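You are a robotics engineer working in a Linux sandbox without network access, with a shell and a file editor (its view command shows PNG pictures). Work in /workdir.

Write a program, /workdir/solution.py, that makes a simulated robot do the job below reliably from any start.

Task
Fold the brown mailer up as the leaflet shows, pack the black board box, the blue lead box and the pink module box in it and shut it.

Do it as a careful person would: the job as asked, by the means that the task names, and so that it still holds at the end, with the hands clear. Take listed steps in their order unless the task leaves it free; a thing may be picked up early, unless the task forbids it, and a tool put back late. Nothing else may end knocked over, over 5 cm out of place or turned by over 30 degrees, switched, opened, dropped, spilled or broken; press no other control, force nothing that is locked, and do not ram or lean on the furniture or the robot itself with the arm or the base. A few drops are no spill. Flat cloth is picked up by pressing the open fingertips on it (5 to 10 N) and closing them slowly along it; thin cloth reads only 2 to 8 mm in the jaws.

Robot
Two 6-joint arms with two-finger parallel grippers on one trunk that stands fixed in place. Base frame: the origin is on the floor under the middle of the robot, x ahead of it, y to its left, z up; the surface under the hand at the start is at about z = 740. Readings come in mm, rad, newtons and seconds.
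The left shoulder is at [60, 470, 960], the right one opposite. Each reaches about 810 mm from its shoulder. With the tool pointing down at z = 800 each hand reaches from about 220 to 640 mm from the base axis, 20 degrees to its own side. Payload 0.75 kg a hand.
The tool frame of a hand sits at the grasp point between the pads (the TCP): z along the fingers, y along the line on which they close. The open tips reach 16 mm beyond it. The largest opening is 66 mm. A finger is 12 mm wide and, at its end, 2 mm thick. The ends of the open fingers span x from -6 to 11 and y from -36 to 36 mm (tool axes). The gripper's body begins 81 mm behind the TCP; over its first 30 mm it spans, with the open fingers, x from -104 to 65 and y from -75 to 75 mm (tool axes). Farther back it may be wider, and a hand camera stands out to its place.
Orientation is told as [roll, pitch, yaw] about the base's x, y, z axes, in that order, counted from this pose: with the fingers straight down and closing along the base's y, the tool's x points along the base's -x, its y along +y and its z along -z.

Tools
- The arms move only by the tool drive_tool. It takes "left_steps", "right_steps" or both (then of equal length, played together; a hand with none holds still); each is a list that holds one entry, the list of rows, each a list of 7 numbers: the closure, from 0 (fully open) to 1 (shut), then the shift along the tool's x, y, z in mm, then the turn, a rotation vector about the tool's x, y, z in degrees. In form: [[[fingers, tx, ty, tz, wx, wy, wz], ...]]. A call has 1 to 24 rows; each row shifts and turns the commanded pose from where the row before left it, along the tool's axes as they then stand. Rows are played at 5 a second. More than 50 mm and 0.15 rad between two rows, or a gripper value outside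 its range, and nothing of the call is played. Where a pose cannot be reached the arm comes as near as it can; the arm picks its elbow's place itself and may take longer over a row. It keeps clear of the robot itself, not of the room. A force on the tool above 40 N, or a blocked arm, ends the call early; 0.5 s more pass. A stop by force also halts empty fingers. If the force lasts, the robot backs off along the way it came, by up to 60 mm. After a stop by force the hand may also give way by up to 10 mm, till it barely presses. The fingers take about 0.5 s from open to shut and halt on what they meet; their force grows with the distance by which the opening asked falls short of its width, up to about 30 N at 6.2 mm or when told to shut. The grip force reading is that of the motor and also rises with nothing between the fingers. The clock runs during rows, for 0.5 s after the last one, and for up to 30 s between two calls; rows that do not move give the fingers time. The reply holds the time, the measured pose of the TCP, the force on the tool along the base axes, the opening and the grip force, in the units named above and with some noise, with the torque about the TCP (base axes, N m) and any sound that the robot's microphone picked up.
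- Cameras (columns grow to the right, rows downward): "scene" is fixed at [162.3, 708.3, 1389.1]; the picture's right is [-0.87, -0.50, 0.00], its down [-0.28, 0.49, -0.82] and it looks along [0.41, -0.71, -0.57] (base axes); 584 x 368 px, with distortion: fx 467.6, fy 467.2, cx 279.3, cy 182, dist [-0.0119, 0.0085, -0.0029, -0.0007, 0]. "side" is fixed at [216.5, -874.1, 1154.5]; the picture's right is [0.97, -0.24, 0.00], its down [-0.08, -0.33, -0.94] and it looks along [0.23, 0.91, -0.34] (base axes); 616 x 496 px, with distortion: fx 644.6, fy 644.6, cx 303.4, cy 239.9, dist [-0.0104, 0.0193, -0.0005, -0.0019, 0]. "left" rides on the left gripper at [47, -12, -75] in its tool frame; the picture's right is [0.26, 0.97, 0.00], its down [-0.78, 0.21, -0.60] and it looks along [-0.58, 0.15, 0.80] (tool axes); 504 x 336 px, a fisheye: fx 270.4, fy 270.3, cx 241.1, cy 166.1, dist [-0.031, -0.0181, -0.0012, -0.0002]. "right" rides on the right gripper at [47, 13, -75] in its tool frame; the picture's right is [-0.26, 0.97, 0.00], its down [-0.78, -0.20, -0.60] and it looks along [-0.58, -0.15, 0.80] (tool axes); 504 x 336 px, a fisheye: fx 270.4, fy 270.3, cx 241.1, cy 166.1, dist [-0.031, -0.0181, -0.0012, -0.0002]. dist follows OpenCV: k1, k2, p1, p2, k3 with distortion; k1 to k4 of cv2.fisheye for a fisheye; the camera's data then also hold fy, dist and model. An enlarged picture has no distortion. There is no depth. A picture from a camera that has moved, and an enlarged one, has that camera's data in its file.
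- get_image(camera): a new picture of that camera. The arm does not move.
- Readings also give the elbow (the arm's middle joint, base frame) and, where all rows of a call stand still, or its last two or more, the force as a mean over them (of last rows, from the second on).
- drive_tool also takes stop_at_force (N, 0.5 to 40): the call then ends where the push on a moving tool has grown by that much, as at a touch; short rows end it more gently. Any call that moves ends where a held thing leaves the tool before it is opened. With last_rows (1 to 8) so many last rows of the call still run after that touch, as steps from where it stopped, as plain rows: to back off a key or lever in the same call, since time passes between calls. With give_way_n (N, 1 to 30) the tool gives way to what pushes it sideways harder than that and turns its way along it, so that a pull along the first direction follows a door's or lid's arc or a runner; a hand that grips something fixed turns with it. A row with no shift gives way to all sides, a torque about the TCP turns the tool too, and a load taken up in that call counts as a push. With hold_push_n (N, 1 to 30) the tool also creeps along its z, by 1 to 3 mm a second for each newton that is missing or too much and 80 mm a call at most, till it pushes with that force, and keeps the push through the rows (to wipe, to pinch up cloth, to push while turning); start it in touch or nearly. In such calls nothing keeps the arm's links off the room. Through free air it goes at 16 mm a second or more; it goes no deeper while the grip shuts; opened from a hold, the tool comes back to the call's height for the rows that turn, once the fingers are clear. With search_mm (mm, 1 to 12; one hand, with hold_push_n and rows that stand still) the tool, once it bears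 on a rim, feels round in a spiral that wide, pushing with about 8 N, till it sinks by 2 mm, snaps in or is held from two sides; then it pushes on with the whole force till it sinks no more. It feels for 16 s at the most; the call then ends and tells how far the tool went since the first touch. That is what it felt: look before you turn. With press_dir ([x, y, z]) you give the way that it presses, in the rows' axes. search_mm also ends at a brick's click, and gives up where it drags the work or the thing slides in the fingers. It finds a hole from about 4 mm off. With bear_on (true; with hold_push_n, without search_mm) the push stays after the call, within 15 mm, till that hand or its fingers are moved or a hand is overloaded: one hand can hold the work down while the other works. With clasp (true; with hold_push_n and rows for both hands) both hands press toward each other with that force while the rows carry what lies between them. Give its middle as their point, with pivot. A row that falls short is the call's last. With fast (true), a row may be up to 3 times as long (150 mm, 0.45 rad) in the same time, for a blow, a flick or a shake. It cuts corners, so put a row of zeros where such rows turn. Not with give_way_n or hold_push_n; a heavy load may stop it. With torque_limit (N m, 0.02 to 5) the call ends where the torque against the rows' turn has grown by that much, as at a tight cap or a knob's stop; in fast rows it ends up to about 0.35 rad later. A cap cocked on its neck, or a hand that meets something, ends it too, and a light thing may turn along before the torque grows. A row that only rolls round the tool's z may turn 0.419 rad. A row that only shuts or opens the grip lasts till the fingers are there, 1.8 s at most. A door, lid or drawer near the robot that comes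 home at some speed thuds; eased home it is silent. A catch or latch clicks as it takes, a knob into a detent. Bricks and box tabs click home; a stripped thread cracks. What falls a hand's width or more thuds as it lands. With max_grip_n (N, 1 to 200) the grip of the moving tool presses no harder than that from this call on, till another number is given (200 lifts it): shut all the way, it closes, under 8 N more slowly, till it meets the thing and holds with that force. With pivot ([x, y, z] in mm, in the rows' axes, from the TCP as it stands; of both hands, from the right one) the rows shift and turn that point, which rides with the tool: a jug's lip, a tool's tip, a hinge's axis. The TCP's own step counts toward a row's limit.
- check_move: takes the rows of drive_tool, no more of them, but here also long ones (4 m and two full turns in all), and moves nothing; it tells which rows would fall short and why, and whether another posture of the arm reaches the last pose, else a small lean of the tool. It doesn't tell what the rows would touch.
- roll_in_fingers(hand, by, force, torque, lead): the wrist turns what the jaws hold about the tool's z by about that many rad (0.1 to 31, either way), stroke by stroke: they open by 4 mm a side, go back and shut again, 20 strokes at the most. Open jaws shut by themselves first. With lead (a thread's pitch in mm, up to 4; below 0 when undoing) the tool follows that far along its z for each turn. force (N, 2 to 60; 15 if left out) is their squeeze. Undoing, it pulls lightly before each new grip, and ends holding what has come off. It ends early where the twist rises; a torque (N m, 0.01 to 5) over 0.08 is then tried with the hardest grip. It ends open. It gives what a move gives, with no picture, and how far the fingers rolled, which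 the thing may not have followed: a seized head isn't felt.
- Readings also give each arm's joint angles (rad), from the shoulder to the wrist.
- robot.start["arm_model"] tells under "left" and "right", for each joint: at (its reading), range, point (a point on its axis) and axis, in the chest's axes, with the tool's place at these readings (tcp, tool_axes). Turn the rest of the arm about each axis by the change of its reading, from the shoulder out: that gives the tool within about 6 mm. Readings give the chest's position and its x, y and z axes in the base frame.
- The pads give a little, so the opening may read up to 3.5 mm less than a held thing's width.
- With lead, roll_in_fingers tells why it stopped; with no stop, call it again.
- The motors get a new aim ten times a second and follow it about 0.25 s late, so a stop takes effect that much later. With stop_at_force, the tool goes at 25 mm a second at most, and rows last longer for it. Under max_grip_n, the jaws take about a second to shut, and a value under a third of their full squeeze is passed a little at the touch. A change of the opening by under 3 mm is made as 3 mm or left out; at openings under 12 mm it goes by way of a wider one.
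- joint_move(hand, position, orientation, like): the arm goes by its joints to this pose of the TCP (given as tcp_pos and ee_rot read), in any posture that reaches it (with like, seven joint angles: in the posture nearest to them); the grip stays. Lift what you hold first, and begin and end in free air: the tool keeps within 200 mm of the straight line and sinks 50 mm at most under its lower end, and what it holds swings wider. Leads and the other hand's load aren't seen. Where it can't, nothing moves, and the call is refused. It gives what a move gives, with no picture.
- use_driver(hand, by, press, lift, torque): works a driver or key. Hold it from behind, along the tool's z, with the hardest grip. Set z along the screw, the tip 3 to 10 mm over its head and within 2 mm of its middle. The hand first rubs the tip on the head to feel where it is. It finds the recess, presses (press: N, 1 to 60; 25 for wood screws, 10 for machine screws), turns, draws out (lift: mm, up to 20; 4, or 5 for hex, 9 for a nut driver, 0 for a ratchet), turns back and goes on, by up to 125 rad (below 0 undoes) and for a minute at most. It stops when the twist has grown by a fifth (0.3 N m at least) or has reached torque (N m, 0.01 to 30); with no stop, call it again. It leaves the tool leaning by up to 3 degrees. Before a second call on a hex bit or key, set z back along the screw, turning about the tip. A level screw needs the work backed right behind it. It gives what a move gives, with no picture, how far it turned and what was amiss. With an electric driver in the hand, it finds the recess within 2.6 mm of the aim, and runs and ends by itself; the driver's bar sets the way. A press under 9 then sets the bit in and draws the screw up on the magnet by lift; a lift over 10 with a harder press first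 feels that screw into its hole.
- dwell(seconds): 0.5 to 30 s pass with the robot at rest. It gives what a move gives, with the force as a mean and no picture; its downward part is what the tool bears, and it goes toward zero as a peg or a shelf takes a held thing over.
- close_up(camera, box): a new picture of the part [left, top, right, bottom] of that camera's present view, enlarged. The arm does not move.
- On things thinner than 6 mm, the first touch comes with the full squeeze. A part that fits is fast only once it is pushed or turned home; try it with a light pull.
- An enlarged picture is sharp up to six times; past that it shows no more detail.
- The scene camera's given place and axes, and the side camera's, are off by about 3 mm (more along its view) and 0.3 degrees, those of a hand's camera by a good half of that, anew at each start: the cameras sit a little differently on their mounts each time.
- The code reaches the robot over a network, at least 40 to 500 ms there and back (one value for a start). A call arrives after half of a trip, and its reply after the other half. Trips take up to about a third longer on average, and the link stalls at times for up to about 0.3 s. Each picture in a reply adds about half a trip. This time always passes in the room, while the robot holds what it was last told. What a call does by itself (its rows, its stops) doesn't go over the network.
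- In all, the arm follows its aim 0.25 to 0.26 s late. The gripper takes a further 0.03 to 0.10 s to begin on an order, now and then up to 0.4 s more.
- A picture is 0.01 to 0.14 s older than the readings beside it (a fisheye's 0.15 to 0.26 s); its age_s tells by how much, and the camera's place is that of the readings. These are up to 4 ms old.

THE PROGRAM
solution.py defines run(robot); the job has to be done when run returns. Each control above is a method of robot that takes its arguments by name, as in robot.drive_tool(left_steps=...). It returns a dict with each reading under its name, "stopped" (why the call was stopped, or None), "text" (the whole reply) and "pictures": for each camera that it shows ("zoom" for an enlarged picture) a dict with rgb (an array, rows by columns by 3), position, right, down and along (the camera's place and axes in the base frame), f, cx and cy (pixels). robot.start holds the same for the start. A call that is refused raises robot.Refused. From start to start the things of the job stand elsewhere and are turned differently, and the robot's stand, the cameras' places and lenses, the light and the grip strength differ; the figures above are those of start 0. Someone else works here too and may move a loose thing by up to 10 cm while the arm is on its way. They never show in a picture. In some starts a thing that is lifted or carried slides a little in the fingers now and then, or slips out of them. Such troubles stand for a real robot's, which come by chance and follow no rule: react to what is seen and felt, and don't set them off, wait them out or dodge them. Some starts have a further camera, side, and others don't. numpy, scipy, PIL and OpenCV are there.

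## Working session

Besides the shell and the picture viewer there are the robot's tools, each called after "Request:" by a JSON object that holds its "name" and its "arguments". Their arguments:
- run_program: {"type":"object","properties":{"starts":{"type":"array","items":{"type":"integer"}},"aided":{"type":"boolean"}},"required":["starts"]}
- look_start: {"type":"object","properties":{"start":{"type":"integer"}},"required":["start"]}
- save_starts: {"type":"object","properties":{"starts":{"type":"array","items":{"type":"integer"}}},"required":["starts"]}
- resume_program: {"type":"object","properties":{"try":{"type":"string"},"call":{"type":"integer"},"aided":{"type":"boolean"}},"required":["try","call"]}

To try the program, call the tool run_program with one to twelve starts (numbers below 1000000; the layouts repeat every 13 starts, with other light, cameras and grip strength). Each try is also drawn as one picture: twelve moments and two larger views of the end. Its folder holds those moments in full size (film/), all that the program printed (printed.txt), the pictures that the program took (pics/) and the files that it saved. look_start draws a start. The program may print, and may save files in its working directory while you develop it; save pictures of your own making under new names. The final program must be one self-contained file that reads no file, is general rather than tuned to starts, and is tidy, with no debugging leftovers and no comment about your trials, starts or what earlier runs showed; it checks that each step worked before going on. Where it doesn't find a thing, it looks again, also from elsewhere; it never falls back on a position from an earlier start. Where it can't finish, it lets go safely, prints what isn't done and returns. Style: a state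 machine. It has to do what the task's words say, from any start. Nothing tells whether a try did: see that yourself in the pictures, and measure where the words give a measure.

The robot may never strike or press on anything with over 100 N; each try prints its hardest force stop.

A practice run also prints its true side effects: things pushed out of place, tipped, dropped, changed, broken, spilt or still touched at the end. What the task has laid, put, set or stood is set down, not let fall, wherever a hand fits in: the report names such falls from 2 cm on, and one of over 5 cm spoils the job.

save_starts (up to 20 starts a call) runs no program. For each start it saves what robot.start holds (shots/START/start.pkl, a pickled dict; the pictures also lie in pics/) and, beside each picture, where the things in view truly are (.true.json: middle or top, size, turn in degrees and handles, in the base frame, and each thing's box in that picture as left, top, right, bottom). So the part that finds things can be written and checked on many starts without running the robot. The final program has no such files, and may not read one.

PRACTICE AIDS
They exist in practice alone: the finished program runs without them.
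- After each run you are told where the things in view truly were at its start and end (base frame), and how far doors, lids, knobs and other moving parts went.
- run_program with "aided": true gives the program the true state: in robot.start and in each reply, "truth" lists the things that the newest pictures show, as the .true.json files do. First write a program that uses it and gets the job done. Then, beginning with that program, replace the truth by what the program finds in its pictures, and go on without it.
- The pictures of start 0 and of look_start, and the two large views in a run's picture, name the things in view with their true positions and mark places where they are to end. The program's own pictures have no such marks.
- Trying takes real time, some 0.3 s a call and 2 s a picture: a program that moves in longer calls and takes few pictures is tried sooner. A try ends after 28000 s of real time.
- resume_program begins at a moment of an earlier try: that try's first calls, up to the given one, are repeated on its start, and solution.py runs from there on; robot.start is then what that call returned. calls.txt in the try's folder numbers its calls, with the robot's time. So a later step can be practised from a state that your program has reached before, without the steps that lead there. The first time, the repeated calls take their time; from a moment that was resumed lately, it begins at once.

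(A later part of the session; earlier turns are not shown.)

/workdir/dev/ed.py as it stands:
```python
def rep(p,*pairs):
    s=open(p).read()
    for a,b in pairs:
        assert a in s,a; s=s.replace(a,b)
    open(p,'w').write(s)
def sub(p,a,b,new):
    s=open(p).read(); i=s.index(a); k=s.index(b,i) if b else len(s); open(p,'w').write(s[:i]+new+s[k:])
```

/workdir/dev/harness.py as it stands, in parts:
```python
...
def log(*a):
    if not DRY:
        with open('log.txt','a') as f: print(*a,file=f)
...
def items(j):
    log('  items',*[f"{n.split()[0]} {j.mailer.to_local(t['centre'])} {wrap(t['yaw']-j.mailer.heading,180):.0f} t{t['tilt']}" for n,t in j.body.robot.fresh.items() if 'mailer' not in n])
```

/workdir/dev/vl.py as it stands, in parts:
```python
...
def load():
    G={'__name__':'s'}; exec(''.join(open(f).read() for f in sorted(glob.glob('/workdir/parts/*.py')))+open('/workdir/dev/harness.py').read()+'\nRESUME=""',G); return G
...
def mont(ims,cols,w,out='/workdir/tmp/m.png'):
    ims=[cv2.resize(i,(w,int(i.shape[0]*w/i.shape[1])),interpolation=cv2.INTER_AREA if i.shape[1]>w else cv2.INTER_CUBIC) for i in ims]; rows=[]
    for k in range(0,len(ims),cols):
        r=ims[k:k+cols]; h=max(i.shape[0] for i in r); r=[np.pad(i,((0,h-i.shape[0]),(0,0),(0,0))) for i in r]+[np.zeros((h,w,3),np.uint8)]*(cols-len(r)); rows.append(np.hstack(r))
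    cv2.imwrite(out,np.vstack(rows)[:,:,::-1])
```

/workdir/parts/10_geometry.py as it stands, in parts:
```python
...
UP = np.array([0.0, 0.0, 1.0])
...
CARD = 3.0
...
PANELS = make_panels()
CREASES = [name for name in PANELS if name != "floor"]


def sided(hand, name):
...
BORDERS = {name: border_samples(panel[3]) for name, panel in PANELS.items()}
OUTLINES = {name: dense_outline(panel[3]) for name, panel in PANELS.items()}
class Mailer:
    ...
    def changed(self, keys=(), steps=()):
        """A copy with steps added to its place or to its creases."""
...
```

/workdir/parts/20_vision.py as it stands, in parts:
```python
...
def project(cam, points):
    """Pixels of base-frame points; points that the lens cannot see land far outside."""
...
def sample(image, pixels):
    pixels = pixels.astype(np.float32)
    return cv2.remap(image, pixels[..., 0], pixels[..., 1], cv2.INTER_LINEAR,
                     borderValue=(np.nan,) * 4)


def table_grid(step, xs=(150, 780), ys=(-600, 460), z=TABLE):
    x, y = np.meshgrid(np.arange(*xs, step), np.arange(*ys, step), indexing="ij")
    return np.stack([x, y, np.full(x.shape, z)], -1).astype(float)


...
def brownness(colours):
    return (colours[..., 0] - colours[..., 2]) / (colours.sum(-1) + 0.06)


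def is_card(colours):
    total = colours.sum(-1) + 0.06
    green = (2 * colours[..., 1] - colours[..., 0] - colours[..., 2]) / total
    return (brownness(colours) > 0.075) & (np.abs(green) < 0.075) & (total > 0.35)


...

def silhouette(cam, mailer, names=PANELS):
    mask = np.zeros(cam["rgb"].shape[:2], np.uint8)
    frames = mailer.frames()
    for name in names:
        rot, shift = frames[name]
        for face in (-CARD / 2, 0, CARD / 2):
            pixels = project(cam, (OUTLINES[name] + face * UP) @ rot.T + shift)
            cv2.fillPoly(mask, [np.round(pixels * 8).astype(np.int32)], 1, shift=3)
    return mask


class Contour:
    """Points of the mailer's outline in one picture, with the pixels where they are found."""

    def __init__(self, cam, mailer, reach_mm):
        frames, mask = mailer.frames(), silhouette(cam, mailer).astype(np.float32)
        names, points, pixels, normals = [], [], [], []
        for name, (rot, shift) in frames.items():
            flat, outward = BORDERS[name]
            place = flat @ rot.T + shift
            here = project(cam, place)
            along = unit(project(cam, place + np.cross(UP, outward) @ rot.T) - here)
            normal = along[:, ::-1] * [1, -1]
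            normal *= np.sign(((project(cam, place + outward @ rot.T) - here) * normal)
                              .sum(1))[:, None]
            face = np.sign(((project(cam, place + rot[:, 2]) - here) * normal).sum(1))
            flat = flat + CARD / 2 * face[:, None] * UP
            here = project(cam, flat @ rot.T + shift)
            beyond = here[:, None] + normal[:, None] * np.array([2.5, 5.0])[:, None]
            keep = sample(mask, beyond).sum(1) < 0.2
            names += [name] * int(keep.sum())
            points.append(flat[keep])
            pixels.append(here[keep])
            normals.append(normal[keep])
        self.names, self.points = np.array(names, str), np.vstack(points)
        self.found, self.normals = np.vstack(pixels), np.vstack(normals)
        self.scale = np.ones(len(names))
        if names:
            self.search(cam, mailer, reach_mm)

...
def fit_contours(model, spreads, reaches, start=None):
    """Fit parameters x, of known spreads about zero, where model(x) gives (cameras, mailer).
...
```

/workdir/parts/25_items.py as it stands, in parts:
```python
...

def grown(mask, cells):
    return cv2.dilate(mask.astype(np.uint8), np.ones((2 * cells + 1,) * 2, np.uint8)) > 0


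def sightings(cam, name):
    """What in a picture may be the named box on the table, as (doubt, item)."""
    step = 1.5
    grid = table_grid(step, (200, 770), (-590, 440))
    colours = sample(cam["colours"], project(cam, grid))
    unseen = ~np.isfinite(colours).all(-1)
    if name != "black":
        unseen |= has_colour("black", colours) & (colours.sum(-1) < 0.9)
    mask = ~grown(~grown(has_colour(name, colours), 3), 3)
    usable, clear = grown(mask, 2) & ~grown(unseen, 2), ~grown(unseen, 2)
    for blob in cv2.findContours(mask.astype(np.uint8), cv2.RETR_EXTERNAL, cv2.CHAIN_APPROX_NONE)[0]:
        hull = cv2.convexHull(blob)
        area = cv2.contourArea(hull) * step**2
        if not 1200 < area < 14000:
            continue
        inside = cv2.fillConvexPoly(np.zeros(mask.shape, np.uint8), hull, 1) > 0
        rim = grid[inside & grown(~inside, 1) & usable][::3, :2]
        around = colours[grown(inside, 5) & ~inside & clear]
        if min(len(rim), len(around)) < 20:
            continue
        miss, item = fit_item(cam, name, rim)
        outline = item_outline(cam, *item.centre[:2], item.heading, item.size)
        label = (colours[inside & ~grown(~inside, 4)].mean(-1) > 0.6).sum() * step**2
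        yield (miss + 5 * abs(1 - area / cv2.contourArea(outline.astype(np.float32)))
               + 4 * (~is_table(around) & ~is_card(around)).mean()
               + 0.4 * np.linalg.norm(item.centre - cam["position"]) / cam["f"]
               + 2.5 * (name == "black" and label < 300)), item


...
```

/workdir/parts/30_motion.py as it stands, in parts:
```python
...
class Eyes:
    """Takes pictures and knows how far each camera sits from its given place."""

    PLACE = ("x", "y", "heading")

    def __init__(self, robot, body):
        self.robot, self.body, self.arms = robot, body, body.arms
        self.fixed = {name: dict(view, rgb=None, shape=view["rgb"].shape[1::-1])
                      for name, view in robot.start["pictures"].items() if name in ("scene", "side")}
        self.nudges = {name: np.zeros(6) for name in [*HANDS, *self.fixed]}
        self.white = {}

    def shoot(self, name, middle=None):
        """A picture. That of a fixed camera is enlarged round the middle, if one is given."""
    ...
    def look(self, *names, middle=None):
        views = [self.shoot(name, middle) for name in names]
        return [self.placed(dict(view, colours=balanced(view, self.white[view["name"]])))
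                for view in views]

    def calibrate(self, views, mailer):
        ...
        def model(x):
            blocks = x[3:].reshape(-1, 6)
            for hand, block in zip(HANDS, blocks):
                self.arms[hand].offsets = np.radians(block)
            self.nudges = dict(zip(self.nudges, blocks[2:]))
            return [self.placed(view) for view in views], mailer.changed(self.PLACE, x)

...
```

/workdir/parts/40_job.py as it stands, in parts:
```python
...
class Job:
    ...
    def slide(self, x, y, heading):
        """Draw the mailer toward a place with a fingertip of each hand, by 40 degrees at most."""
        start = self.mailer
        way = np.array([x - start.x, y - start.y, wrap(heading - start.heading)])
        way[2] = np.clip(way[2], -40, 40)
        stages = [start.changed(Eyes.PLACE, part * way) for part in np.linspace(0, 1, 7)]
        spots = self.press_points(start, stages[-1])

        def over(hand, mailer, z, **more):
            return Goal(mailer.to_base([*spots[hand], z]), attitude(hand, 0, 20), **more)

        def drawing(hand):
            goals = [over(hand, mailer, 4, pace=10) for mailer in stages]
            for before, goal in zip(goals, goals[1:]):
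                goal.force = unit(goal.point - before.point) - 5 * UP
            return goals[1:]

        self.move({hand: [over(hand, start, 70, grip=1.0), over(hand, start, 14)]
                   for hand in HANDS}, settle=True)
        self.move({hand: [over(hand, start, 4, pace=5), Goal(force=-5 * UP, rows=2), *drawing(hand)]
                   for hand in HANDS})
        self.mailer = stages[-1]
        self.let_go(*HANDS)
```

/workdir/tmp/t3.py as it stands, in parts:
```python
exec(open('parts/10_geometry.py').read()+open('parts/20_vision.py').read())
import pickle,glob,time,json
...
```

```bash
cd /workdir; cat parts/60_pack.py tmp/full.py dev/harness.py dev/vl.py dev/mk.py
```

```text
    # ------------------------------------------------------------ packing

    def over_box(self, hand):
        return self.at(hand, -50, 230, 130)

    def grasp_of(self, item):
        """The best way to take a box across its width: (ease, pitch, heading)."""
        arm, options = self.arms[item.hand], []
        for twist in (0, -14, 14, 180):
            for pitch in (16, 22):
                heading = self.bearing(item.hand, item.centre)
                heading += wrap(item.heading - heading, 180) + twist
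                axes = turn(UP, heading) @ attitude(item.hand, 0, 0, pitch, 180)
                motor = item.centre + axes @ [-104, 0, -97]
                ease = min(motor[0] - 180, 20, *(arm.ease(item.centre + z * UP, axes) for z in (0, 100)))
                options.append((ease - (pitch - 16) / 2 - min(abs(twist), 16) / 3, pitch, heading))
        return max(options)

    def at_item(self, item, height, **more):
        """The goal of the grasp, with the fingertips this high over the table."""
        _, pitch, heading = item.grasp
        point = item.centre + turn(UP, heading) @ [-GRIP_OFFSET, 0, 0]
        return Goal(np.array([*point[:2], TABLE + height]),
                    turn(UP, heading) @ attitude(item.hand, 0, 0, pitch, 180), **more)

    def bearing(self, hand, point):
        """The direction in which a point lies from a hand's shoulder."""
        x, y, _ = point - self.arms[hand].kin.points[0]
        return np.degrees(np.arctan2(y, x))

    def draw_nearer(self, item):
        """Slide a far box toward the shoulder with the shut fingertips on its top."""
        hand = item.hand
        outward = turn(UP, self.bearing(hand, item.centre))
        way = unit([0, 0.6 * SIGN[hand], 0] - outward[:, 0])
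        top = item.centre + item.size[2] / 2 * UP + 5 * way
        self.move({hand: [Goal(top + 80 * UP - 60 * outward[:, 0], outward @ attitude(hand, 0, 0, 34),
                               grip=1.0), Goal(top + 14 * UP)]}, settle=True)
        self.move({hand: [Goal(top + UP, pace=5), Goal(force=-4 * UP, rows=2),
                          Goal(top + UP + 90 * way, outward @ attitude(hand, 0, 0, 24),
                               force=way - 4 * UP, pace=10)]})
        self.let_go(hand)
        item.centre += 90 * way

    def close_in(self, name):
        """Bring the open hand just over a box, looking anew on the way; gives the box."""
        item, height = self.items[name], 110
        for _ in range(7):
            hand = item.hand
            item.grasp = self.grasp_of(item)
            if item.grasp[0] < 0:
                self.draw_nearer(item)
                item.grasp = self.grasp_of(item)
            self.move({hand: [self.at_item(item, height, grip=0.0), Goal(rows=1)]}, settle=True)
            views = self.eyes.look(hand); note(self,'hover',name,height,titem(self,name,0),views=views)
            seen = find_item(views, name)
            shift = np.linalg.norm(seen.centre - item.centre) if seen else np.inf
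            twist = wrap(seen.heading - item.heading, 180) if seen else 0
            if height < 110 and shift < 8 and abs(twist) < 7:
                seen.hand, seen.grasp = hand, item.grasp
                return seen
            height = seen.size[2] + 14 if shift < 25 and abs(twist) < 25 else 110
            if height == 110:
                self.move({hand: [Goal(shift=(TABLE + 110 - self.arms[hand].pose()[0][2]) * UP)]})
            if not seen:
                self.find_items([name])
            item = self.items[name] = seen or self.items[name]
        raise Trouble(f"the {name} box does not stay in sight")

    def lower(self, hand, goals, **options):
        """Go down by stages; if something is in the way, come up again."""
        for goal in goals:
            self.move({hand: [goal, Goal(rows=1)]}, **options)
            say(self,hand,'lower')
            if self.arms[hand].lag()[2] > 4.5:
                self.move({hand: [Goal(shift=30 * UP, pace=10)]}, **options)
                raise Trouble("something is in the way of the hand")
            self.move({hand: [Goal()]}, settle=True, **options)

    def pick(self, name, height):
        """Take a box and lift it this far; gives it."""
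        item = self.close_in(name)
        hand = item.hand
        self.move({hand: [self.at_item(item, item.size[2] + 6)]}, settle=True)
        self.lower(hand, [self.at_item(item, z, pace=6) for z in (item.size[2] - 8, item.grip_height)])
        self.move({hand: [Goal(grip=1.0, rows=7)]}, max_grip_n=18)
        say(self,hand,'picked')
        self.check_grip(item)
        self.move({hand: [Goal(shift=12 * UP, pace=6), Goal(shift=(height - 12) * UP)]}, carrying=True)
        self.check_grip(item)
        return item

    def check_grip(self, item):
        if abs(self.body.gap(item.hand) - item.size[1] + 1) > 4.5:
            raise Trouble(f"the {item.name} box is not in the fingers")

    def release(self, hand, room):
        self.move({hand: [Goal(grip=max(0, 1 - (self.body.gap(hand) + room) / 66), rows=4),
                          Goal(shift=30 * UP, pace=8), Goal(shift=55 * UP)]}, max_grip_n=200)

    def in_the_way(self):
        """The boxes that lie where the hands or the mailer will pass, the outermost first."""
        found = [item for item in self.items.values()
                 if (SIGN[item.hand] * (item.corners()[:, 1] - WORK_AREA[item.hand])).min() < 0]
        return sorted(found, key=lambda item: -abs(item.centre[1]))

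    def parking_for(self, item):
        """The nearest bare place beside the work area, and whether the way to it is free."""
        others = np.array([other.centre for other in self.items.values() if other.name != item.name])
        edge, options = WORK_AREA[item.hand], []
        for x in range(310, 560, 15):
            for beyond in (55, 70):
                place = np.array([x, edge + SIGN[item.hand] * beyond, item.centre[2]])
                under = (np.abs(TABLE_MAP - place)[..., :2] < [55, 45]).all(-1)
                room = np.linalg.norm(others - place, axis=1).min()
                way = np.linalg.norm(np.linspace(item.centre, place, 12)[:, None] - others, axis=2).min()
                cost = (np.linalg.norm(place - item.centre) + 900 * (1 - self.bare[under].mean())
                        + 10 * max(0, 120 - room) + 150 * (way < 95))
                options.append((cost, tuple(place), way >= 95))
        return min(options)[1:]

    def park(self, name):
        """Set a box aside."""
        item = self.pick(name, 12)
        (x, y, _), free = self.parking_for(item)
        hand, pitch = item.hand, item.grasp[1]
        places = []
        for askew in range(-150, 181, 30):
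            place = Item(name, x, y, self.bearing(hand, np.array([x, y, 0])) + askew, item.size)
            place.grasp = (0, pitch, place.heading)
            goal = self.at_item(place, 20)
            places.append((min(20, self.arms[hand].ease(goal.point, goal.axes))
                           - abs(wrap(place.heading - item.grasp[2])) / 20
                           - 15 * abs(sind(place.heading)), askew, place))
        place = max(places)[2]

        def at(z, **more):
            return self.at_item(place, item.grip_height + z, **more)

        height = 14 if free else 44
        self.move({hand: [Goal(shift=(height - 12) * UP), at(height, pace=20)]}, carrying=True)
        self.move({hand: [at(4, pace=8)]}, settle=True, carrying=True)
        self.check_grip(item)
        self.move({hand: [at(-1, pace=2), Goal(rows=1)]})
        self.release(hand, 16)
        self.items[name] = place

    def put(self, item, v):
        """Set the box that is held on the mailer's floor."""
        hand, pitch = item.hand, item.grasp[1]

        def at(z, **more):
            return self.at(hand, MIDDLE_U - GRIP_OFFSET, SIGN[hand] * v, z + item.grip_height,
                           (0, 0, pitch, 180), **more)

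        via = self.at(hand, -30, 190, 80 + item.grip_height, (0, 0, pitch, 180))
        self.move({hand: [via, at(80)]}, carrying=True)
        self.move({hand: [at(68, pace=8)]}, settle=True, carrying=True)
        self.check_grip(item)
        self.lower(hand, [at(z, pace=8) for z in (52, 30, 14, CARD + 3)], carrying=True)
        self.move({hand: [at(CARD - 1, pace=2), Goal(rows=1)]})
        say(self,hand,'put')
        self.release(hand, 8)

    def spread(self, hand):
        """Open the fingers between the two outer boxes, to make room for the third."""
        def at(z, **more):
            return self.at(hand, MIDDLE_U - 2, SIGN[hand] * 1.5, z, (0, 0, 15, 180), **more)

        self.move({hand: [at(85, grip=1.0), at(32)]}, settle=True)
        self.move({hand: [at(8, pace=8)]}, settle=True)
        self.move({hand: [at(8, grip=grip) for grip in np.linspace(0.9, 0.39, 10)]
                   + [Goal(rows=2), Goal(grip=0.7, rows=2), at(85, pace=20)]})

    # ------------------------------------------------------------ lid

    def hold_contents(self, hand):
        """Pin the mailer through the box in its middle."""
        pose = (0, 20, 22, 195)
        self.move({hand: [self.at(hand, -60, 210, 130, (0, 15, 10, 190), grip=1.0),
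                          self.at(hand, -30, 20, 110, pose), self.at(hand, -8, 5, 52)]}, settle=True)
        self.move({hand: [self.at(hand, -8, 5, 38, pace=6), Goal(force=-LIGHT_HOLD * UP, rows=2)]})

    def leave_contents(self, hand):
        self.move({hand: [Goal(force=np.zeros(3), rows=2), Goal(shift=10 * UP, pace=5),
                          self.at(hand, -35, 20, 95), self.at(hand, -70, 210, 130, (0, 15, 10, 190)),
                          self.at(hand, -60, 220, 140, (0, 20))]})

    def fold_wing(self, hand):
        """Sweep a wing round with the shut fingertips, coming from the side."""
        start = self.mailer.angles[hand + " wing"]

        def face(a, reach=39, off=0, push=0.0, **more):
            point = (LID_U + 55, WING_V + reach, np.interp(a, [0, 70, 110], [-7, -3, -3]) - off)
            goal = self.on(hand, "wing", point, {"wing": a}, None, (0, 0, push), grip=1.0, **more)
            goal.axes = self.mailer.axes @ attitude(hand, np.interp(a, [0, 150], [-12, 12]), 76, 0, -72)
            return goal

        self.move({hand: [face(start, 100, 16), face(start, 39, 16)]}, settle=True)
        self.move({hand: [face(a, push=np.interp(a - start, [0, 18], [0.3, 1.3]))
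                          for a in np.linspace(start, 152, 28)]})
        self.wait(SETTING_TIME); see(self,'wing',size=400,at=(0,0,100),cam='scene')
        self.mailer.angles[hand + " wing"] = 90
        self.move({hand: [*(face(a) for a in range(140, 79, -10)), face(80, off=70)]})

    def hold_rim(self, hand):
        """Pin a side wall with one fingertip on its top and the other outside it."""
        def at(v, z, **more):
            return self.at(hand, 10, v, z, (0, 55, 0), finger=-6.5, grip=0.8, **more)

        self.move({hand: [at(140, 100), at(112, 66)]}, settle=True)
        self.move({hand: [at(99.5, 66, pace=4)]}, settle=True)
        self.move({hand: [at(99.5, 60, pace=3), Goal(force=-LIGHT_HOLD * UP, rows=2)]})

    def from_front(self, pitch, lean=18):
        """The right hand's axes, closing across the lid's creases and swung toward the robot."""
        return self.mailer.axes @ turn([0, -1, 0], pitch) @ attitude("right", 0, lean, 0, -90)

    def crease_tuck(self):
        """Take the tuck flap by its edge and bend it forward while the lid stays upright."""
        def held(tuck, reach=32, slack=0, **more):
            return self.on("right", "tuck", (TUCK_U + reach, 40, CARD / 2), {"lid": 1, "tuck": tuck},
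                           axes=self.from_front(tuck + slack), **more)

        self.move({"right": [self.at("right", -10, 200, 260, (0, 30, 0, -90), grip=0.5),
                             held(0, 75)]}, settle=True)
        self.move({"right": [held(0, pace=10)]}, settle=True)
        self.move({"right": [Goal(grip=1.0, rows=4),
                             *(held(a, slack=min(a, 4)) for a in range(3, 94, 3))]})
        self.wait(SETTING_TIME)
        say(self,'right','tuck'); see(self,'bent',size=400,at=(0,0,100),cam='scene')
        self.mailer.angles.update({"lid": 3, "tuck": 57})
        self.move({"right": [*(held(a) for a in range(90, 54, -6)), Goal(grip=0.6, rows=3),
                             held(54, 75, pace=15)]})

    def tuck_in(self):
        """Get the ridge between lid and tuck flap into the jaws and lead the flap into the box;
        then the rear finger alone presses the lid home."""
        def by_flap(lid, tuck, reach, pitch, back, down, off=0):
            goal = self.on("right", "tuck", (TUCK_U + reach, 10, -off), {"lid": lid, "tuck": tuck},
                           axes=self.from_front(pitch, np.interp(lid, [0, 40], [24, 10])),
                           finger=-20.5, grip=1 - 41 / 66)
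            goal.force = self.mailer.axes @ [back / 2, 0, -down / 1.35]
            return goal

        def by_lid(lid, gap, pitch, back, down):
            goal = self.on("right", "lid", (TUCK_U - 38, 10, 0), {"lid": lid},
                           axes=self.from_front(pitch, 10), finger=gap / 2, grip=1 - gap / 66)
            goal.force = self.mailer.axes @ [back / 2, 0, -down / 1.35]
            return goal

        def follow(place, *stations):
            for first, last in zip(stations, stations[1:]):
                goals = [place(*station) for station in np.linspace(first, last, 8)[1:]]
                self.move({"right": goals, "left": [Goal(force=-LIGHT_HOLD * UP - goal.force * [1, 1, 0])
                                                    for goal in goals]})
                say(self,'right',finger=-20.5); see(self,str(last),size=350,at=(0,0,70),cam='scene',save=last[0]>44)

        start = (2, 55, 38, 0, 0, 0)
        self.move({"right": [by_flap(*start, off=45), by_flap(*start, off=10)]}, settle=True)
        follow(by_flap, start, (10, 75, 38, 0, -1.5, 3.5), (22, 95, 38, 0, 0, 5.5),
               (35, 116, 37, 3, 0.5, 6), (52, 120, 38, 22, 1.5, 5.5), (70, 118, 38, 38, 3, 4.5))
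        follow(by_lid, (70, 41, 38, 3, 4.5), (73, 56, 0, -1, 4), (92, 60, -6, 0, 10))
        self.wait(SETTING_TIME)
        self.mailer.angles.update({"lid": 90, "tuck": 89})
        self.let_go(*HANDS)
Job.inspect=true_inspect
class Stop(Exception): pass
LAY=None
def seq(j):
    L,R='left','right'; A=lambda n:j.mailer.angles[n]
    def need(ok,what):
        if not ok and not DRY: raise Stop(what)
    def centre(x,y):
        for k in range(6):
            if abs(j.mailer.x-x)<9+k and abs(j.mailer.y-y)<12+k and abs(wrap(j.mailer.heading))<3.5+k/2: return
            j.slide(x,y,0); j.inspect()
        need(False,'centre')
    def again(f,name):
        for k in range(3):
            try: return f()
            except Trouble as e:
                if DRY: raise
                log('TROUBLE',name,e); print('trouble',name,str(e)[:120])
                j.move({h:[Goal(grip=0.,rows=3),Goal(shift=60*UP)] for h in [j.items[name].hand]},max_grip_n=200); j.find_items([name]); items(j)
        raise Stop(name)
    if not DRY: j.survey()
    j.find_items(SIZES); items(j); mark(j,'0')
    while j.in_the_way(): n=j.in_the_way()[0].name; again(lambda:j.park(n),n)
    if DRY and '-p' in __import__('sys').argv: return
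    j.inspect(); items(j); mark(j,'a'); centre(330,-20); items(j); mark(j,'b')
    j.raise_wing(); j.inspect(['right wing']); need(A('right wing')>25,'wing'); mark(j,'c')
    j.hold(L,-74,60,(-20,15,2)); j.take_wing(); say(j,R,'wing'); j.start_front_crease(); j.inspect(['front'],[L],target=(-60,0,10)); need(A('front')>10,'fcrease'); mark(j,'d')
    j.fold_back_wall(); j.inspect(['back','lid','front','left back ear','right back ear','right wing']); need(A('back')>83,'back'); mark(j,'e')
    centre(398,-20); mark(j,'g')
    j.fold_front_wall(); j.inspect(['back','front','left front ear','right front ear']); need(A('front')>84,'front'); mark(j,'h')
    for h in (R,L):
        j.fold_ears(h); j.inspect([h+' front ear',h+' back ear']); need(min(A(h+' front ear'),A(h+' back ear'))>70,'ears'); mark(j,'i'+h[0])
    for h,v in ((R,45),(L,41)):
        C=[h+' outer',h+' rim',h+' inner']; aim=dict(target=(0,150,30),eyes=((-40,330,230),(-150,200,230)))
        j.reach_in(OTHER[h],-2,v,(0,19,9,190)); j.start_flap(h); j.inspect(C,[h],**aim); need(A(C[1])+A(C[2])>8,'flap'); mark(j,'k'+h[0])
        j.raise_side_wall(h); j.inspect(C,[h],**aim); need(A(C[0])>30,'raise'); mark(j,'l'+h[0])
        j.roll_side_wall(h); j.seat_side_wall(h); log('clicks',j.body.clicks); n=j.body.clicks; j.reach_out(OTHER[h]); j.inspect(C); need(n>=2,'click'); mark(j,'n'+h[0])
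    items(j)
    for name,v in (('black',-40),('blue',42),('pink',1.5)):
        again(lambda:j.put(j.pick(name,80),v),name); h=j.items[name].hand
        if not DRY: vs=j.eyes.look(h); note(j,'inbox',name,titem(j,name),views=vs); find_item(vs,name)
        if name=='blue': j.spread(h)
        j.move({h:[j.over_box(h)]}); j.inspect(); items(j); mark(j,'p'+name)
    mark(j,'r'); aim=dict(target=(30,0,110),eyes=((-40,250,320),(-130,170,330)))
    for h in (R,L):
        j.hold_contents(OTHER[h]); j.fold_wing(h); j.leave_contents(OTHER[h]); j.inspect([h+' wing','lid'],**aim); need(80<A(h+' wing')<104,'wings')
    mark(j,'s'); j.hold_rim(L); j.crease_tuck(); j.inspect(['lid','tuck'],[R],**aim); mark(j,'t'); j.tuck_in(); j.inspect(['lid','tuck']); items(j)
    need(A('lid')>87,'lid')
def run(robot):
    global SEE; SEE=False
    j=begin(robot); t=time.time()
    try: seq(j); print('ALL DONE')
    except (Stop,Trouble) as e:
        print('STOP',repr(e)[:200],[f.name for f in traceback.extract_tb(e.__traceback__)][2:]); log('STOP',repr(e))
        if DRY: raise
    log('real',time.time()-t)


# ======== development harness
import pickle, base64, zlib, copy, os, time, traceback
DRY=False
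np.set_printoptions(precision=1, suppress=True, linewidth=170)
def log(*a):
    if not DRY:
        with open('log.txt','a') as f: print(*a,file=f)
class Tap:
    def __init__(s, robot, n=0): s._r=robot; s.n=n; s.start=robot.start; s.Refused=robot.Refused; s.truth={}; s.fresh={}; s.film=0; s.t=0
    def __getattr__(s, k):
        def f(**kw):
            r=getattr(s._r,k)(**kw); s.n+=1; s.t=r.get('time',s.t)
            if r.get('truth'): s.truth={t['name']:t for t in r['truth']}; s.fresh.update(s.truth)
            if k=='drive_tool':
                extra=[l for l in r['text'].split('\n') if l and not l.startswith(('left_','right_','chest','time','left joints','right joints'))]
                if extra: log('   !',s.n,[e[:150] for e in extra])
            return r
        return f
def short(n): return ''.join(w[0] for w in n.split()).upper() if ' ' in n else n
TN={'brown mailer '+k:v for k,v in {'front wall':'front','back wall':'back','lid':'lid','tuck flap':'tuck'}.items()}
for _s in HANDS:
    for k,v in {'front ear':'front ear','back ear':'back ear','outer wall':'outer','wall top':'rim','inner wall':'inner','lid wing':'wing','wing':'wing'}.items(): TN[f'brown mailer {_s} {k}']=f'{_s} {v}'
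CEN={'back':(85.3,0),'lid':(169.5,0),'tuck':(249,0),'front':(-85.3,0)}
for _s,_g in SIGN.items(): CEN.update({f'{_s} {k}':(u,_g*v) for k,(u,v) in {'back ear':(84.5,124.5),'front ear':(-84.5,124.5),'wing':(168,115),'outer':(0,132.3),'rim':(0,164.7),'inner':(0,196.3)}.items()})
def infer(A,T,m):
    C={TN.get(n,n):np.array(t['centre']) for n,t in T.items() if 'now' in t}
    def chain(n): return [] if n=='floor' else [n]+chain(PANELS[n][0])
    miss=sorted({k for n in C if n in CEN for k in chain(n)}-set(A))
    if not miss: return
    def res(x):
        f=Mailer(*m['centre'][:2],m['yaw']+90,{**dict.fromkeys(CREASES,0),**{k:v for k,v in A.items() if k in CEN},**dict(zip(miss,x))},m['centre'][2]-1.5).frames()
        return np.concatenate([f[n][0]@[*CEN[n],1.5]+f[n][1]-c for n,c in C.items() if n in CEN]+[x*.003])
    A.update(zip(miss,least_squares(res,np.full(len(miss),50.)).x))
def true_state(T):
    m=T.get('brown mailer'); A={TN[n]:t['now'] for n,t in T.items() if 'now' in t and n in TN}
    if m: infer(A,T,m)
    return m,A
def told(m,A): return f"{(*m['centre'],wrap(m['yaw']+90),m['tilt']) if m else None} "+' '.join(f"{short(n)}={a:.0f}" for n,a in sorted(A.items()) if abs(a)>2.5)
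def see(j, tag='', at=(0,0,50), size=520, cam='side', save=True):
    tap=j.body.robot
    if DRY or not AIDED or not SEE: return
    if cam not in j.cams: cam='scene'
    c=j.cams[cam]; d=j.mailer.to_base(at)-c['position']; z=d@c['along']
    u=c['cx']+c['f']*(d@c['right'])/z; v=c['cy']+c['f']*(d@c['down'])/z; w=c['f']*size/z/2; H,W=c['shape']; h=w*H/W
    try: p=tap.close_up(camera=cam,box=[int(b) for b in [max(0,u-w),max(0,v-h),min(W,u+w),min(H,v+h)]])['pictures']['zoom']
    except tap.Refused: return
    if save: cv2.imwrite(f's{tap.film:02d}.png',p['rgb'][:,:,::-1]); tap.film+=1
    log('  T',tap.film-1 if save else '',tag,told(*true_state(tap.truth)))
def say(j, hand, tag='', finger=0.):
    a=j.arms[hand]; p,R=a.pose(); M=j.mailer.axes
    log('    ',tag,hand[0],j.mailer.to_local(p+R[:,1]*finger*SIGN[hand]),'lag',a.lag()@M,'F',np.array(j.body.reply[hand+'_ft_force'])@M,'gap',j.body.gap(hand))
def packed(views): return [dict({k:v for k,v in c.items() if k not in('rgb','colours','hidden')},**({'hid':np.packbits(c['hidden'])} if 'hidden' in c else {}),png=cv2.imencode('.png',c['rgb'])[1]) for c in views]
def note(j,tag,*a,views=None,**more):
    log(tag,*a); tap=j.body.robot
    if views and not DRY: pickle.dump(dict(tag=tag,views=packed(views),white=j.eyes.white,truth=dict(tap.fresh),mailer=vars(j.mailer),job=plain(j),**more),open(f'look{tap.n:04d}.pk','wb'))
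def plain(o):
    if isinstance(o,(Body,Eyes,Arm,Kinematics,Mailer,Job,Item)): return ('@',type(o).__name__,{k:plain(v) for k,v in vars(o).items() if k not in('robot','move') and not(k in('arms','body') and isinstance(o,Eyes)) and not(k=='arms' and isinstance(o,Job))})
    if isinstance(o,dict): return {k:plain(v) for k,v in o.items() if k not in('pictures','rgb','colours','truth')}
    return o
def revive(o):
    if isinstance(o,tuple) and len(o)==3 and isinstance(o[0],str) and o[0]=='@':
        c=globals()[o[1]]; x=c.__new__(c); vars(x).update(revive(o[2])); return x
    if isinstance(o,dict): return {k:revive(v) for k,v in o.items()}
    return o
def mark(j, tag):
    n=j.body.robot.n
    if not DRY: pickle.dump((n,plain(j)),open(f'mark_{tag}.pk','wb')); log('MARK',tag,n,f't={j.body.robot.t:.0f}')
def begin(robot):
    global AIDED
    AIDED='truth' in robot.start or bool(RESUME)
    if RESUME:
        n,st=pickle.loads(zlib.decompress(base64.b64decode(RESUME))); old=revive(st); tap=Tap(robot,n)
        j=Job.__new__(Job); vars(j).update(vars(old))
        j.body.robot=j.eyes.robot=tap; j.arms=j.eyes.arms=j.body.arms; j.move=j.body.move; j.eyes.body=j.body; j.body.clicks=0
        return j
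    j=Job(Tap(robot)); j.cams={k:dict({a:b for a,b in v.items() if a!='rgb'},shape=v['rgb'].shape[:2]) for k,v in robot.start['pictures'].items()}
    return j
SEE=True; AIDED=True
def true_inspect(j,creases=(),hands=HANDS,**aim):
    tap=j.body.robot; tap.fresh={}
    if DRY: j.eyes.look=lambda *a,**k:[]
    views=j.look_at_mailer(hands,**aim)
    if DRY: return
    m,A=true_state(tap.fresh)
    note(j,'LOOK',tap.n,told(m,A),views=views,creases=list(creases))
    j.mailer=Mailer(*m['centre'][:2],wrap(m['yaw']+90),{**j.mailer.angles,**A}) if m else j.mailer.supposing(A)
def titem(j,name,_=0):
    for n,t in j.body.robot.truth.items():
        if n.startswith(name): return 'true',t['centre'],t['yaw'],t['tilt']
def items(j):
    log('  items',*[f"{n.split()[0]} {j.mailer.to_local(t['centre'])} {wrap(t['yaw']-j.mailer.heading,180):.0f} t{t['tilt']}" for n,t in j.body.robot.fresh.items() if 'mailer' not in n])
# helpers for saved looks
import sys,glob,pickle,numpy as np,cv2
def load():
    G={'__name__':'s'}; exec(''.join(open(f).read() for f in sorted(glob.glob('/workdir/parts/*.py')))+open('/workdir/dev/harness.py').read()+'\nRESUME=""',G); return G
def look(G,f):
    d=pickle.load(open(f,'rb'))
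    for c in d['views']:
        c['rgb']=cv2.imdecode(c['png'],1)
        if 'hid' in c: c['hidden']=np.unpackbits(c['hid']).reshape(c['rgb'].shape[:2])>0
        c['colours']=G['balanced'](c,d['white'][c['name']])
    return d
def mont(ims,cols,w,out='/workdir/tmp/m.png'):
    ims=[cv2.resize(i,(w,int(i.shape[0]*w/i.shape[1])),interpolation=cv2.INTER_AREA if i.shape[1]>w else cv2.INTER_CUBIC) for i in ims]; rows=[]
    for k in range(0,len(ims),cols):
        r=ims[k:k+cols]; h=max(i.shape[0] for i in r); r=[np.pad(i,((0,h-i.shape[0]),(0,0),(0,0))) for i in r]+[np.zeros((h,w,3),np.uint8)]*(cols-len(r)); rows.append(np.hstack(r))
    cv2.imwrite(out,np.vstack(rows)[:,:,::-1])
#!/usr/bin/env python3
# mk.py [run mark] < experiment
import sys,glob,base64,zlib,pickle
src=''.join(open(f).read() for f in sorted(glob.glob('/workdir/parts/*.py')))+open('/workdir/dev/harness.py').read()
res=''
if len(sys.argv)>2:
    f=glob.glob(f'/workdir/runs/{sys.argv[1]}*/mark_{sys.argv[2]}.pk')[0]; raw=open(f,'rb').read()
    res=base64.b64encode(zlib.compress(raw)).decode(); print(f.split('/')[-2],'call',pickle.loads(raw)[0])
exp=sys.stdin.read(); open('/workdir/tmp/exp.py','w').write(exp)
out=src+f'RESUME={res!r}\n'+exp; compile(out,'s','exec'); open('/workdir/solution.py','w').write(out)
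```

```bash
cd /workdir; nproc; for d in runs/05[2-8]*; do echo $d $(ls $d/look*.pk 2>/dev/null| wc -l) $(grep -c LOOK $d/log.txt 2>/dev/null); done; grep -h "LOOK\|MARK" runs/058*/log.txt | cut -c1-200 | head -50
```

```text
2
runs/052_start0 20 19
runs/052_start12 1 0
runs/052_start2 18 17
runs/053_start0 16 8
runs/053_start12 13 7
runs/053_start7 20 13
runs/054_start0 0 0
runs/055_start7 0 0
runs/056_start7 0 0
runs/057_start7 0 0
runs/058_start10 24 16
runs/058_start12 13 7
runs/058_start7 19 10
MARK 0 32 t=42
LOOK 129 (350.0, -101.0, 741.0, 36.0, 0) 
MARK a 129 t=205
LOOK 143 (328.0, -34.0, 742.0, 5.0, 0) 
LOOK 157 (331.0, -24.0, 742.0, 1.0, 0) 
MARK b 157 t=249
LOOK 181 (332.0, -26.0, 742.0, 1.0, 0) lid=-4 RW=36
MARK c 181 t=306
LOOK 203 (333.0, -26.0, 742.0, 1.0, 0) front=22 RW=40
MARK d 203 t=356
LOOK 233 (324.0, -32.0, 741.0, -2.0, 0) back=87 front=22 LBE=-37 RBE=-37 RW=-5
MARK e 233 t=461
LOOK 245 (394.0, -23.0, 741.0, 0.0, 0) back=86 front=22 LBE=-37 RBE=-37 RW=-5
MARK g 245 t=481
LOOK 273 (401.0, -25.0, 741.0, 2.0, 0) back=87 front=88 LBE=-37 LFE=-13 RBE=-37 RFE=-13 RW=-5
MARK h 273 t=578
LOOK 309 (402.0, -26.0, 741.0, 2.0, 0) back=90 front=82 LBE=-37 LFE=-13 RBE=85 RFE=98 RW=-5
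MARK ir 309 t=689
LOOK 343 (403.0, -26.0, 741.0, 2.0, 0) back=90 front=80 LBE=84 LFE=99 RBE=85 RFE=98 RW=-5
MARK il 343 t=799
LOOK 365 (402.0, -24.0, 741.0, 2.0, 0) back=90 front=80 LBE=84 LFE=99 RBE=85 RFE=98
MARK kr 365 t=859
LOOK 381 (402.0, -23.0, 741.0, 2.0, 0) back=89 front=80 LBE=84 LFE=99 RBE=86 RFE=98 RI=16 RO=53 RR=25
MARK lr 381 t=903
LOOK 414 (403.0, -25.0, 741.0, 2.0, 0) back=88 front=88 LBE=84 LFE=99 RBE=90 RFE=90 RI=98 RO=90 RR=82 RW=-4
MARK nr 414 t=1013
LOOK 438 (404.0, -25.0, 741.0, 2.0, 0) back=89 front=88 LBE=84 LFE=99 RBE=90 RFE=90 RI=98 RO=90 RR=82 RW=-4
MARK kl 438 t=1075
LOOK 454 (404.0, -25.0, 741.0, 2.0, 0) back=89 front=88 LBE=86 LFE=99 LI=36 LO=52 LR=6 RBE=90 RFE=90 RI=98 RO=90 RR=82 RW=-4
MARK ll 454 t=1119
LOOK 490 (403.0, -21.0, 741.0, 2.0, 0) back=90 front=88 LBE=86 LFE=99 LI=80 LO=52 LR=32 RFE=90 RI=98 RO=90 RR=81 RW=-4
MARK 0 32 t=37
LOOK 97 (429.0, -142.0, 741.0, 86.0, 0) 
MARK a 97 t=131
LOOK 112 (361.0, -57.0, 742.0, 61.0, 0) 
LOOK 126 (339.0, -35.0, 742.0, 28.0, 0) 
LOOK 140 (336.0, -21.0, 741.0, 9.0, 0) lid=-3
LOOK 152 (331.0, -20.0, 742.0, 3.0, 0) 
MARK b 152 t=212
LOOK 177 (330.0, -19.0, 742.0, 3.0, 0) 
MARK c 177 t=266
LOOK 198 (330.0, -20.0, 742.0, 3.0, 0) RW=9
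MARK 0 32 t=31
LOOK 121 (344.0, -89.0, 741.0, 24.0, 0) 
MARK a 121 t=163
LOOK 135 (333.0, -39.0, 742.0, 7.0, 0) 
LOOK 149 (332.0, -24.0, 742.0, 2.0, 0) 
MARK b 149 t=195
LOOK 171 (333.0, -25.0, 742.0, 2.0, 0) lid=-5 RW=37
MARK c 171 t=241
```

```bash
cd /workdir; cat > tmp/v1.py <<'E'
import sys; sys.path.insert(0,'dev'); from vl import *
G=load(); ims=[]
for f in sys.argv[1:]:
    d=look(G,f); print(f,d.get('creases'),[(c['name'],c['rgb'].shape[:2]) for c in d['views']]); ims+=[c['rgb'] for c in d['views']]
mont(ims,3,520)
E
python3 tmp/v1.py runs/058_start10/look0309.pk runs/058_start10/look0454.pk
```

```text
runs/058_start10/look0309.pk ['right front ear', 'right back ear'] [('left', (336, 504)), ('right', (336, 504)), ('left', (336, 504)), ('right', (336, 504)), ('scene', (372, 584)), ('side', (500, 616))]
runs/058_start10/look0454.pk ['left outer', 'left rim', 'left inner'] [('left', (336, 504)), ('left', (336, 504)), ('scene', (372, 584)), ('side', (500, 616))]
```

View /workdir/tmp/m.png

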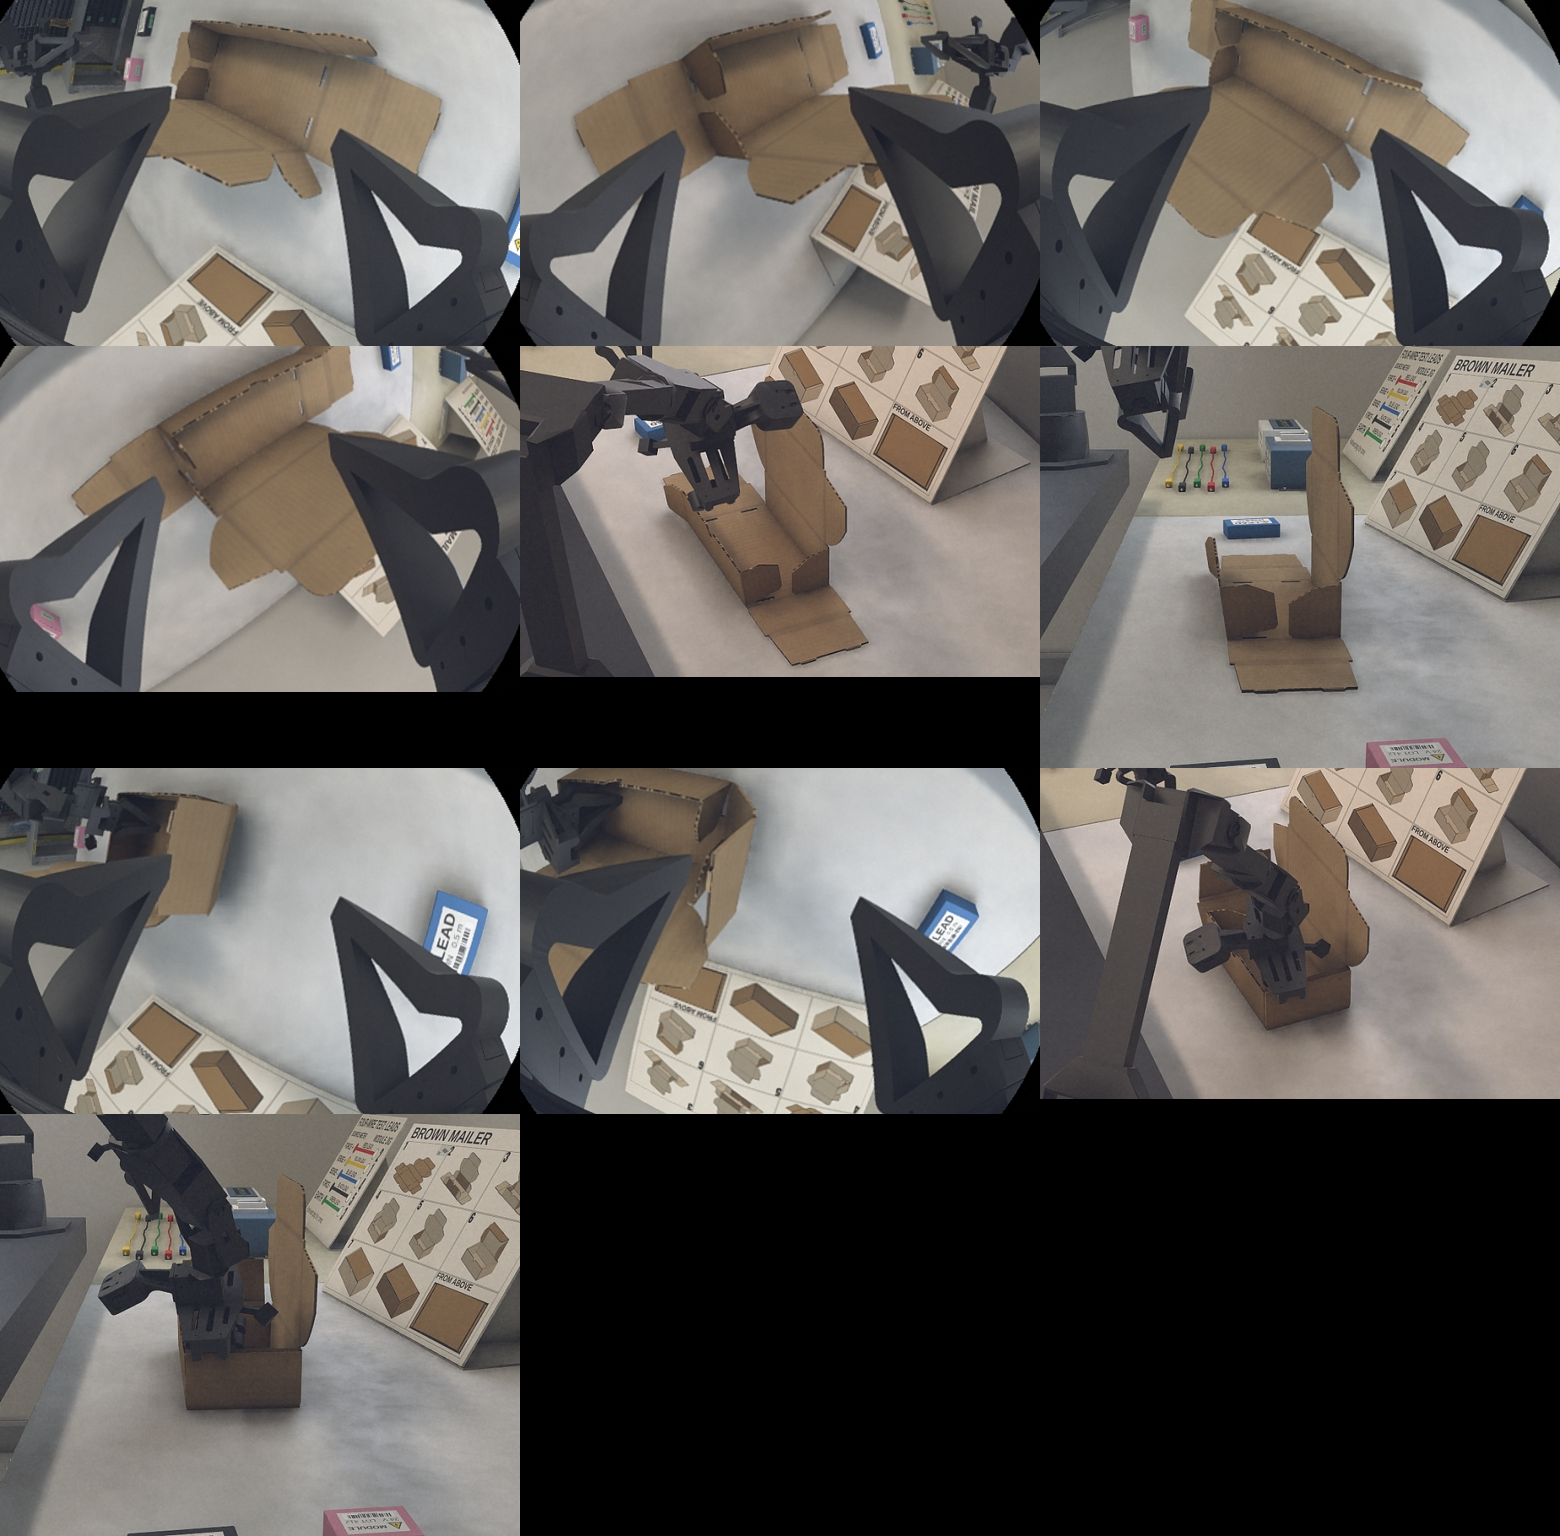

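```bash
cd /workdir; cp -r parts tmp/parts_v3; cat > parts/22_track.py <<'E'


def blank_map():
    """For each square millimetre of the flat blank, the number of its panel counted from one."""
    cells = np.zeros((440, 480), np.uint8)
    for number, outline in enumerate(OUTLINES.values(), 1):
        cv2.fillPoly(cells, [np.round(outline[:, 1::-1] + [240, 140]).astype(np.int32)], number)
    return cells


BLANK_MAP = blank_map()


def panel_at(points):
    cells = np.clip(points[..., :2] + [140.5, 240.5], 0, [439, 479]).astype(int)
    return BLANK_MAP[cells[..., 0], cells[..., 1]].astype(int) - 1


def cut_edges():
    """Points along the edges where the card is cut, and the numbers of their panels."""
    points = [flat[panel_at(flat + 2 * outward) < 0] for flat, outward in BORDERS.values()]
    return np.vstack(points), np.repeat(np.arange(len(points)), list(map(len, points)))


CUT_POINTS, CUT_PANELS = cut_edges()


def add_evidence(cam):
    """Mark where a picture shows card, where it surely does not, and where it has edges."""
    colours = cam["colours"]
    light = (brownness(colours) < 0.06) & (colours.mean(-1) > 0.55)
    cam["votes"] = is_card(colours).astype(np.float32) - light
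    shade = np.log(colours.sum(-1) + 0.2)
    slope = np.hypot(cv2.Sobel(shade, -1, 1, 0), cv2.Sobel(shade, -1, 0, 1)) / 8
    edges = cv2.GaussianBlur(np.minimum(slope / PAR['tau'], 1), (0, 0), PAR['blur']) - PAR['base']
    cam["edges"] = np.where(grown(cam["votes"] > 0, 3), edges, 0).astype(np.float32)

PAR=dict(tau=0.04,blur=1.2,base=0.4,w=30)

def support(views, mailer, edges=True):
    """How well the pictures bear out a mailer, by its silhouette and its cut edges."""
    frames = mailer.frames()
    rots, shifts = map(np.array, zip(*frames.values()))
    places = np.einsum("nij,nj->ni", rots[CUT_PANELS], CUT_POINTS) + shifts[CUT_PANELS]
    local = (places - shifts[:, None]) @ rots
    numbers = np.arange(len(frames))[:, None]
    total = 0.0
    for cam in views:
        total += cv2.mean(cam["votes"], silhouette(cam, frames))[0] * 0 if 0 else float((cam["votes"] * silhouette(cam, frames)).sum())
        if not edges:
            continue
        ray = (cam["position"] - shifts[:, None]) @ rots - local
        part = (CARD / 2 - local[..., 2]) / (ray[..., 2] + 1e-9)
        covered = (part > 0.01) & (panel_at(local + part[..., None] * ray) == numbers)
        seen = places[~covered.any(0)]
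        total += PAR['w'] * np.nansum(sample(cam["edges"], project(cam, seen)[None]))
    return total


def scan(views, mailer, key, steps, doubt):
    """The best of these steps of one figure; a step costs doubt for each mm or degree."""
    options = [mailer.changed([key], [step]) for step in steps]
    gains = [support(views, option) - doubt * abs(step) for option, step in zip(options, steps)]
    return options[int(np.argmax(gains))]


def refined(views, mailer, creases, reaches):
    keys = [*PLACE, *creases]
    x, _, agree = fit_contours(lambda x: (views, mailer.changed(keys, x)),
                               [15, 15, 5] + [3] * len(creases), reaches)
    return mailer.changed(keys, x)


def track(views, mailer, creases):
    """The mailer as the pictures show it, starting from how it is thought to be."""
    for cam in views:
        add_evidence(cam)
    for key in PLACE * 2:
        mailer = scan(views, mailer, key, np.arange(-5, 6) * (2 if key == "heading" else 6), 0)
    mailer = refined(views, mailer, [], [8, 5])
    for spread, step in ((90, 4), (12, 2)):
        for name in creases:
            mailer = scan(views, mailer, name, np.arange(-spread, spread + 1, step), 5)
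        mailer = refined(views, mailer, creases, [5, 3])
    return mailer
E
python3 - <<'E'
import sys; sys.path.insert(0,'dev'); from ed import *
sub('parts/20_vision.py','def silhouette(','class Contour','''def silhouette(cam, frames):
    mask = np.zeros(cam["rgb"].shape[:2], np.uint8)
    faces = np.array([-CARD / 2, 0, CARD / 2])[:, None, None] * UP
    places = [(OUTLINES[name] + faces) @ rot.T + shift for name, (rot, shift) in frames.items()]
    pixels = np.round(project(cam, np.concatenate(places, 1)) * 8).astype(np.int32)
    for panel in np.split(pixels, np.cumsum([len(OUTLINES[name]) for name in frames])[:-1], 1):
        for face in panel:
            cv2.fillPoly(mask, [np.ascontiguousarray(face)], 1, shift=3)
    return mask


''')
rep('parts/20_vision.py',('''        frames, mask = mailer.frames(), silhouette(cam, mailer).astype(np.float32)
''','''        frames = mailer.frames()
        mask = silhouette(cam, frames).astype(np.float32)
'''),('def table_grid(','''def grown(mask, cells):
    return cv2.dilate(mask.astype(np.uint8), np.ones((2 * cells + 1,) * 2, np.uint8)) > 0


def table_grid('''))
sub('parts/25_items.py','def grown(','def sightings','')
rep('parts/30_motion.py',('''    PLACE = ("x", "y", "heading")

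''',''),('self.PLACE','PLACE'))
rep('parts/40_job.py',('Eyes.PLACE','PLACE'))
rep('parts/10_geometry.py',('CREASES = [name for name in PANELS if name != "floor"]\n','CREASES = [name for name in PANELS if name != "floor"]\nPLACE = ("x", "y", "heading")\n'))
E
cat dev/ed.py
cat > tmp/v2.py <<'E'
import sys; sys.path.insert(0,'dev'); from vl import *
G=load(); ims=[]
for f in sys.argv[1:]:
    d=look(G,f)
    for c in d['views'][::2]+d['views'][-1:]:
        G['add_evidence'](c); v=c['votes']; e=np.nan_to_num(c['edges'])
        ims+=[c['rgb'],np.dstack([(v>0)*200,(v!=0)*120,(v<0)*200]).astype(np.uint8),np.repeat(np.clip((e+.4)*255,0,255)[...,None],3,2).astype(np.uint8)]
mont(ims,3,480)
E
python3 tmp/v2.py runs/058_start10/look0309.pk
```

```text
def rep(p,*pairs):
    s=open(p).read()
    for a,b in pairs:
        assert a in s,a; s=s.replace(a,b)
    open(p,'w').write(s)
def sub(p,a,b,new):
    s=open(p).read(); i=s.index(a); k=s.index(b,i) if b else len(s); open(p,'w').write(s[:i]+new+s[k:])
```

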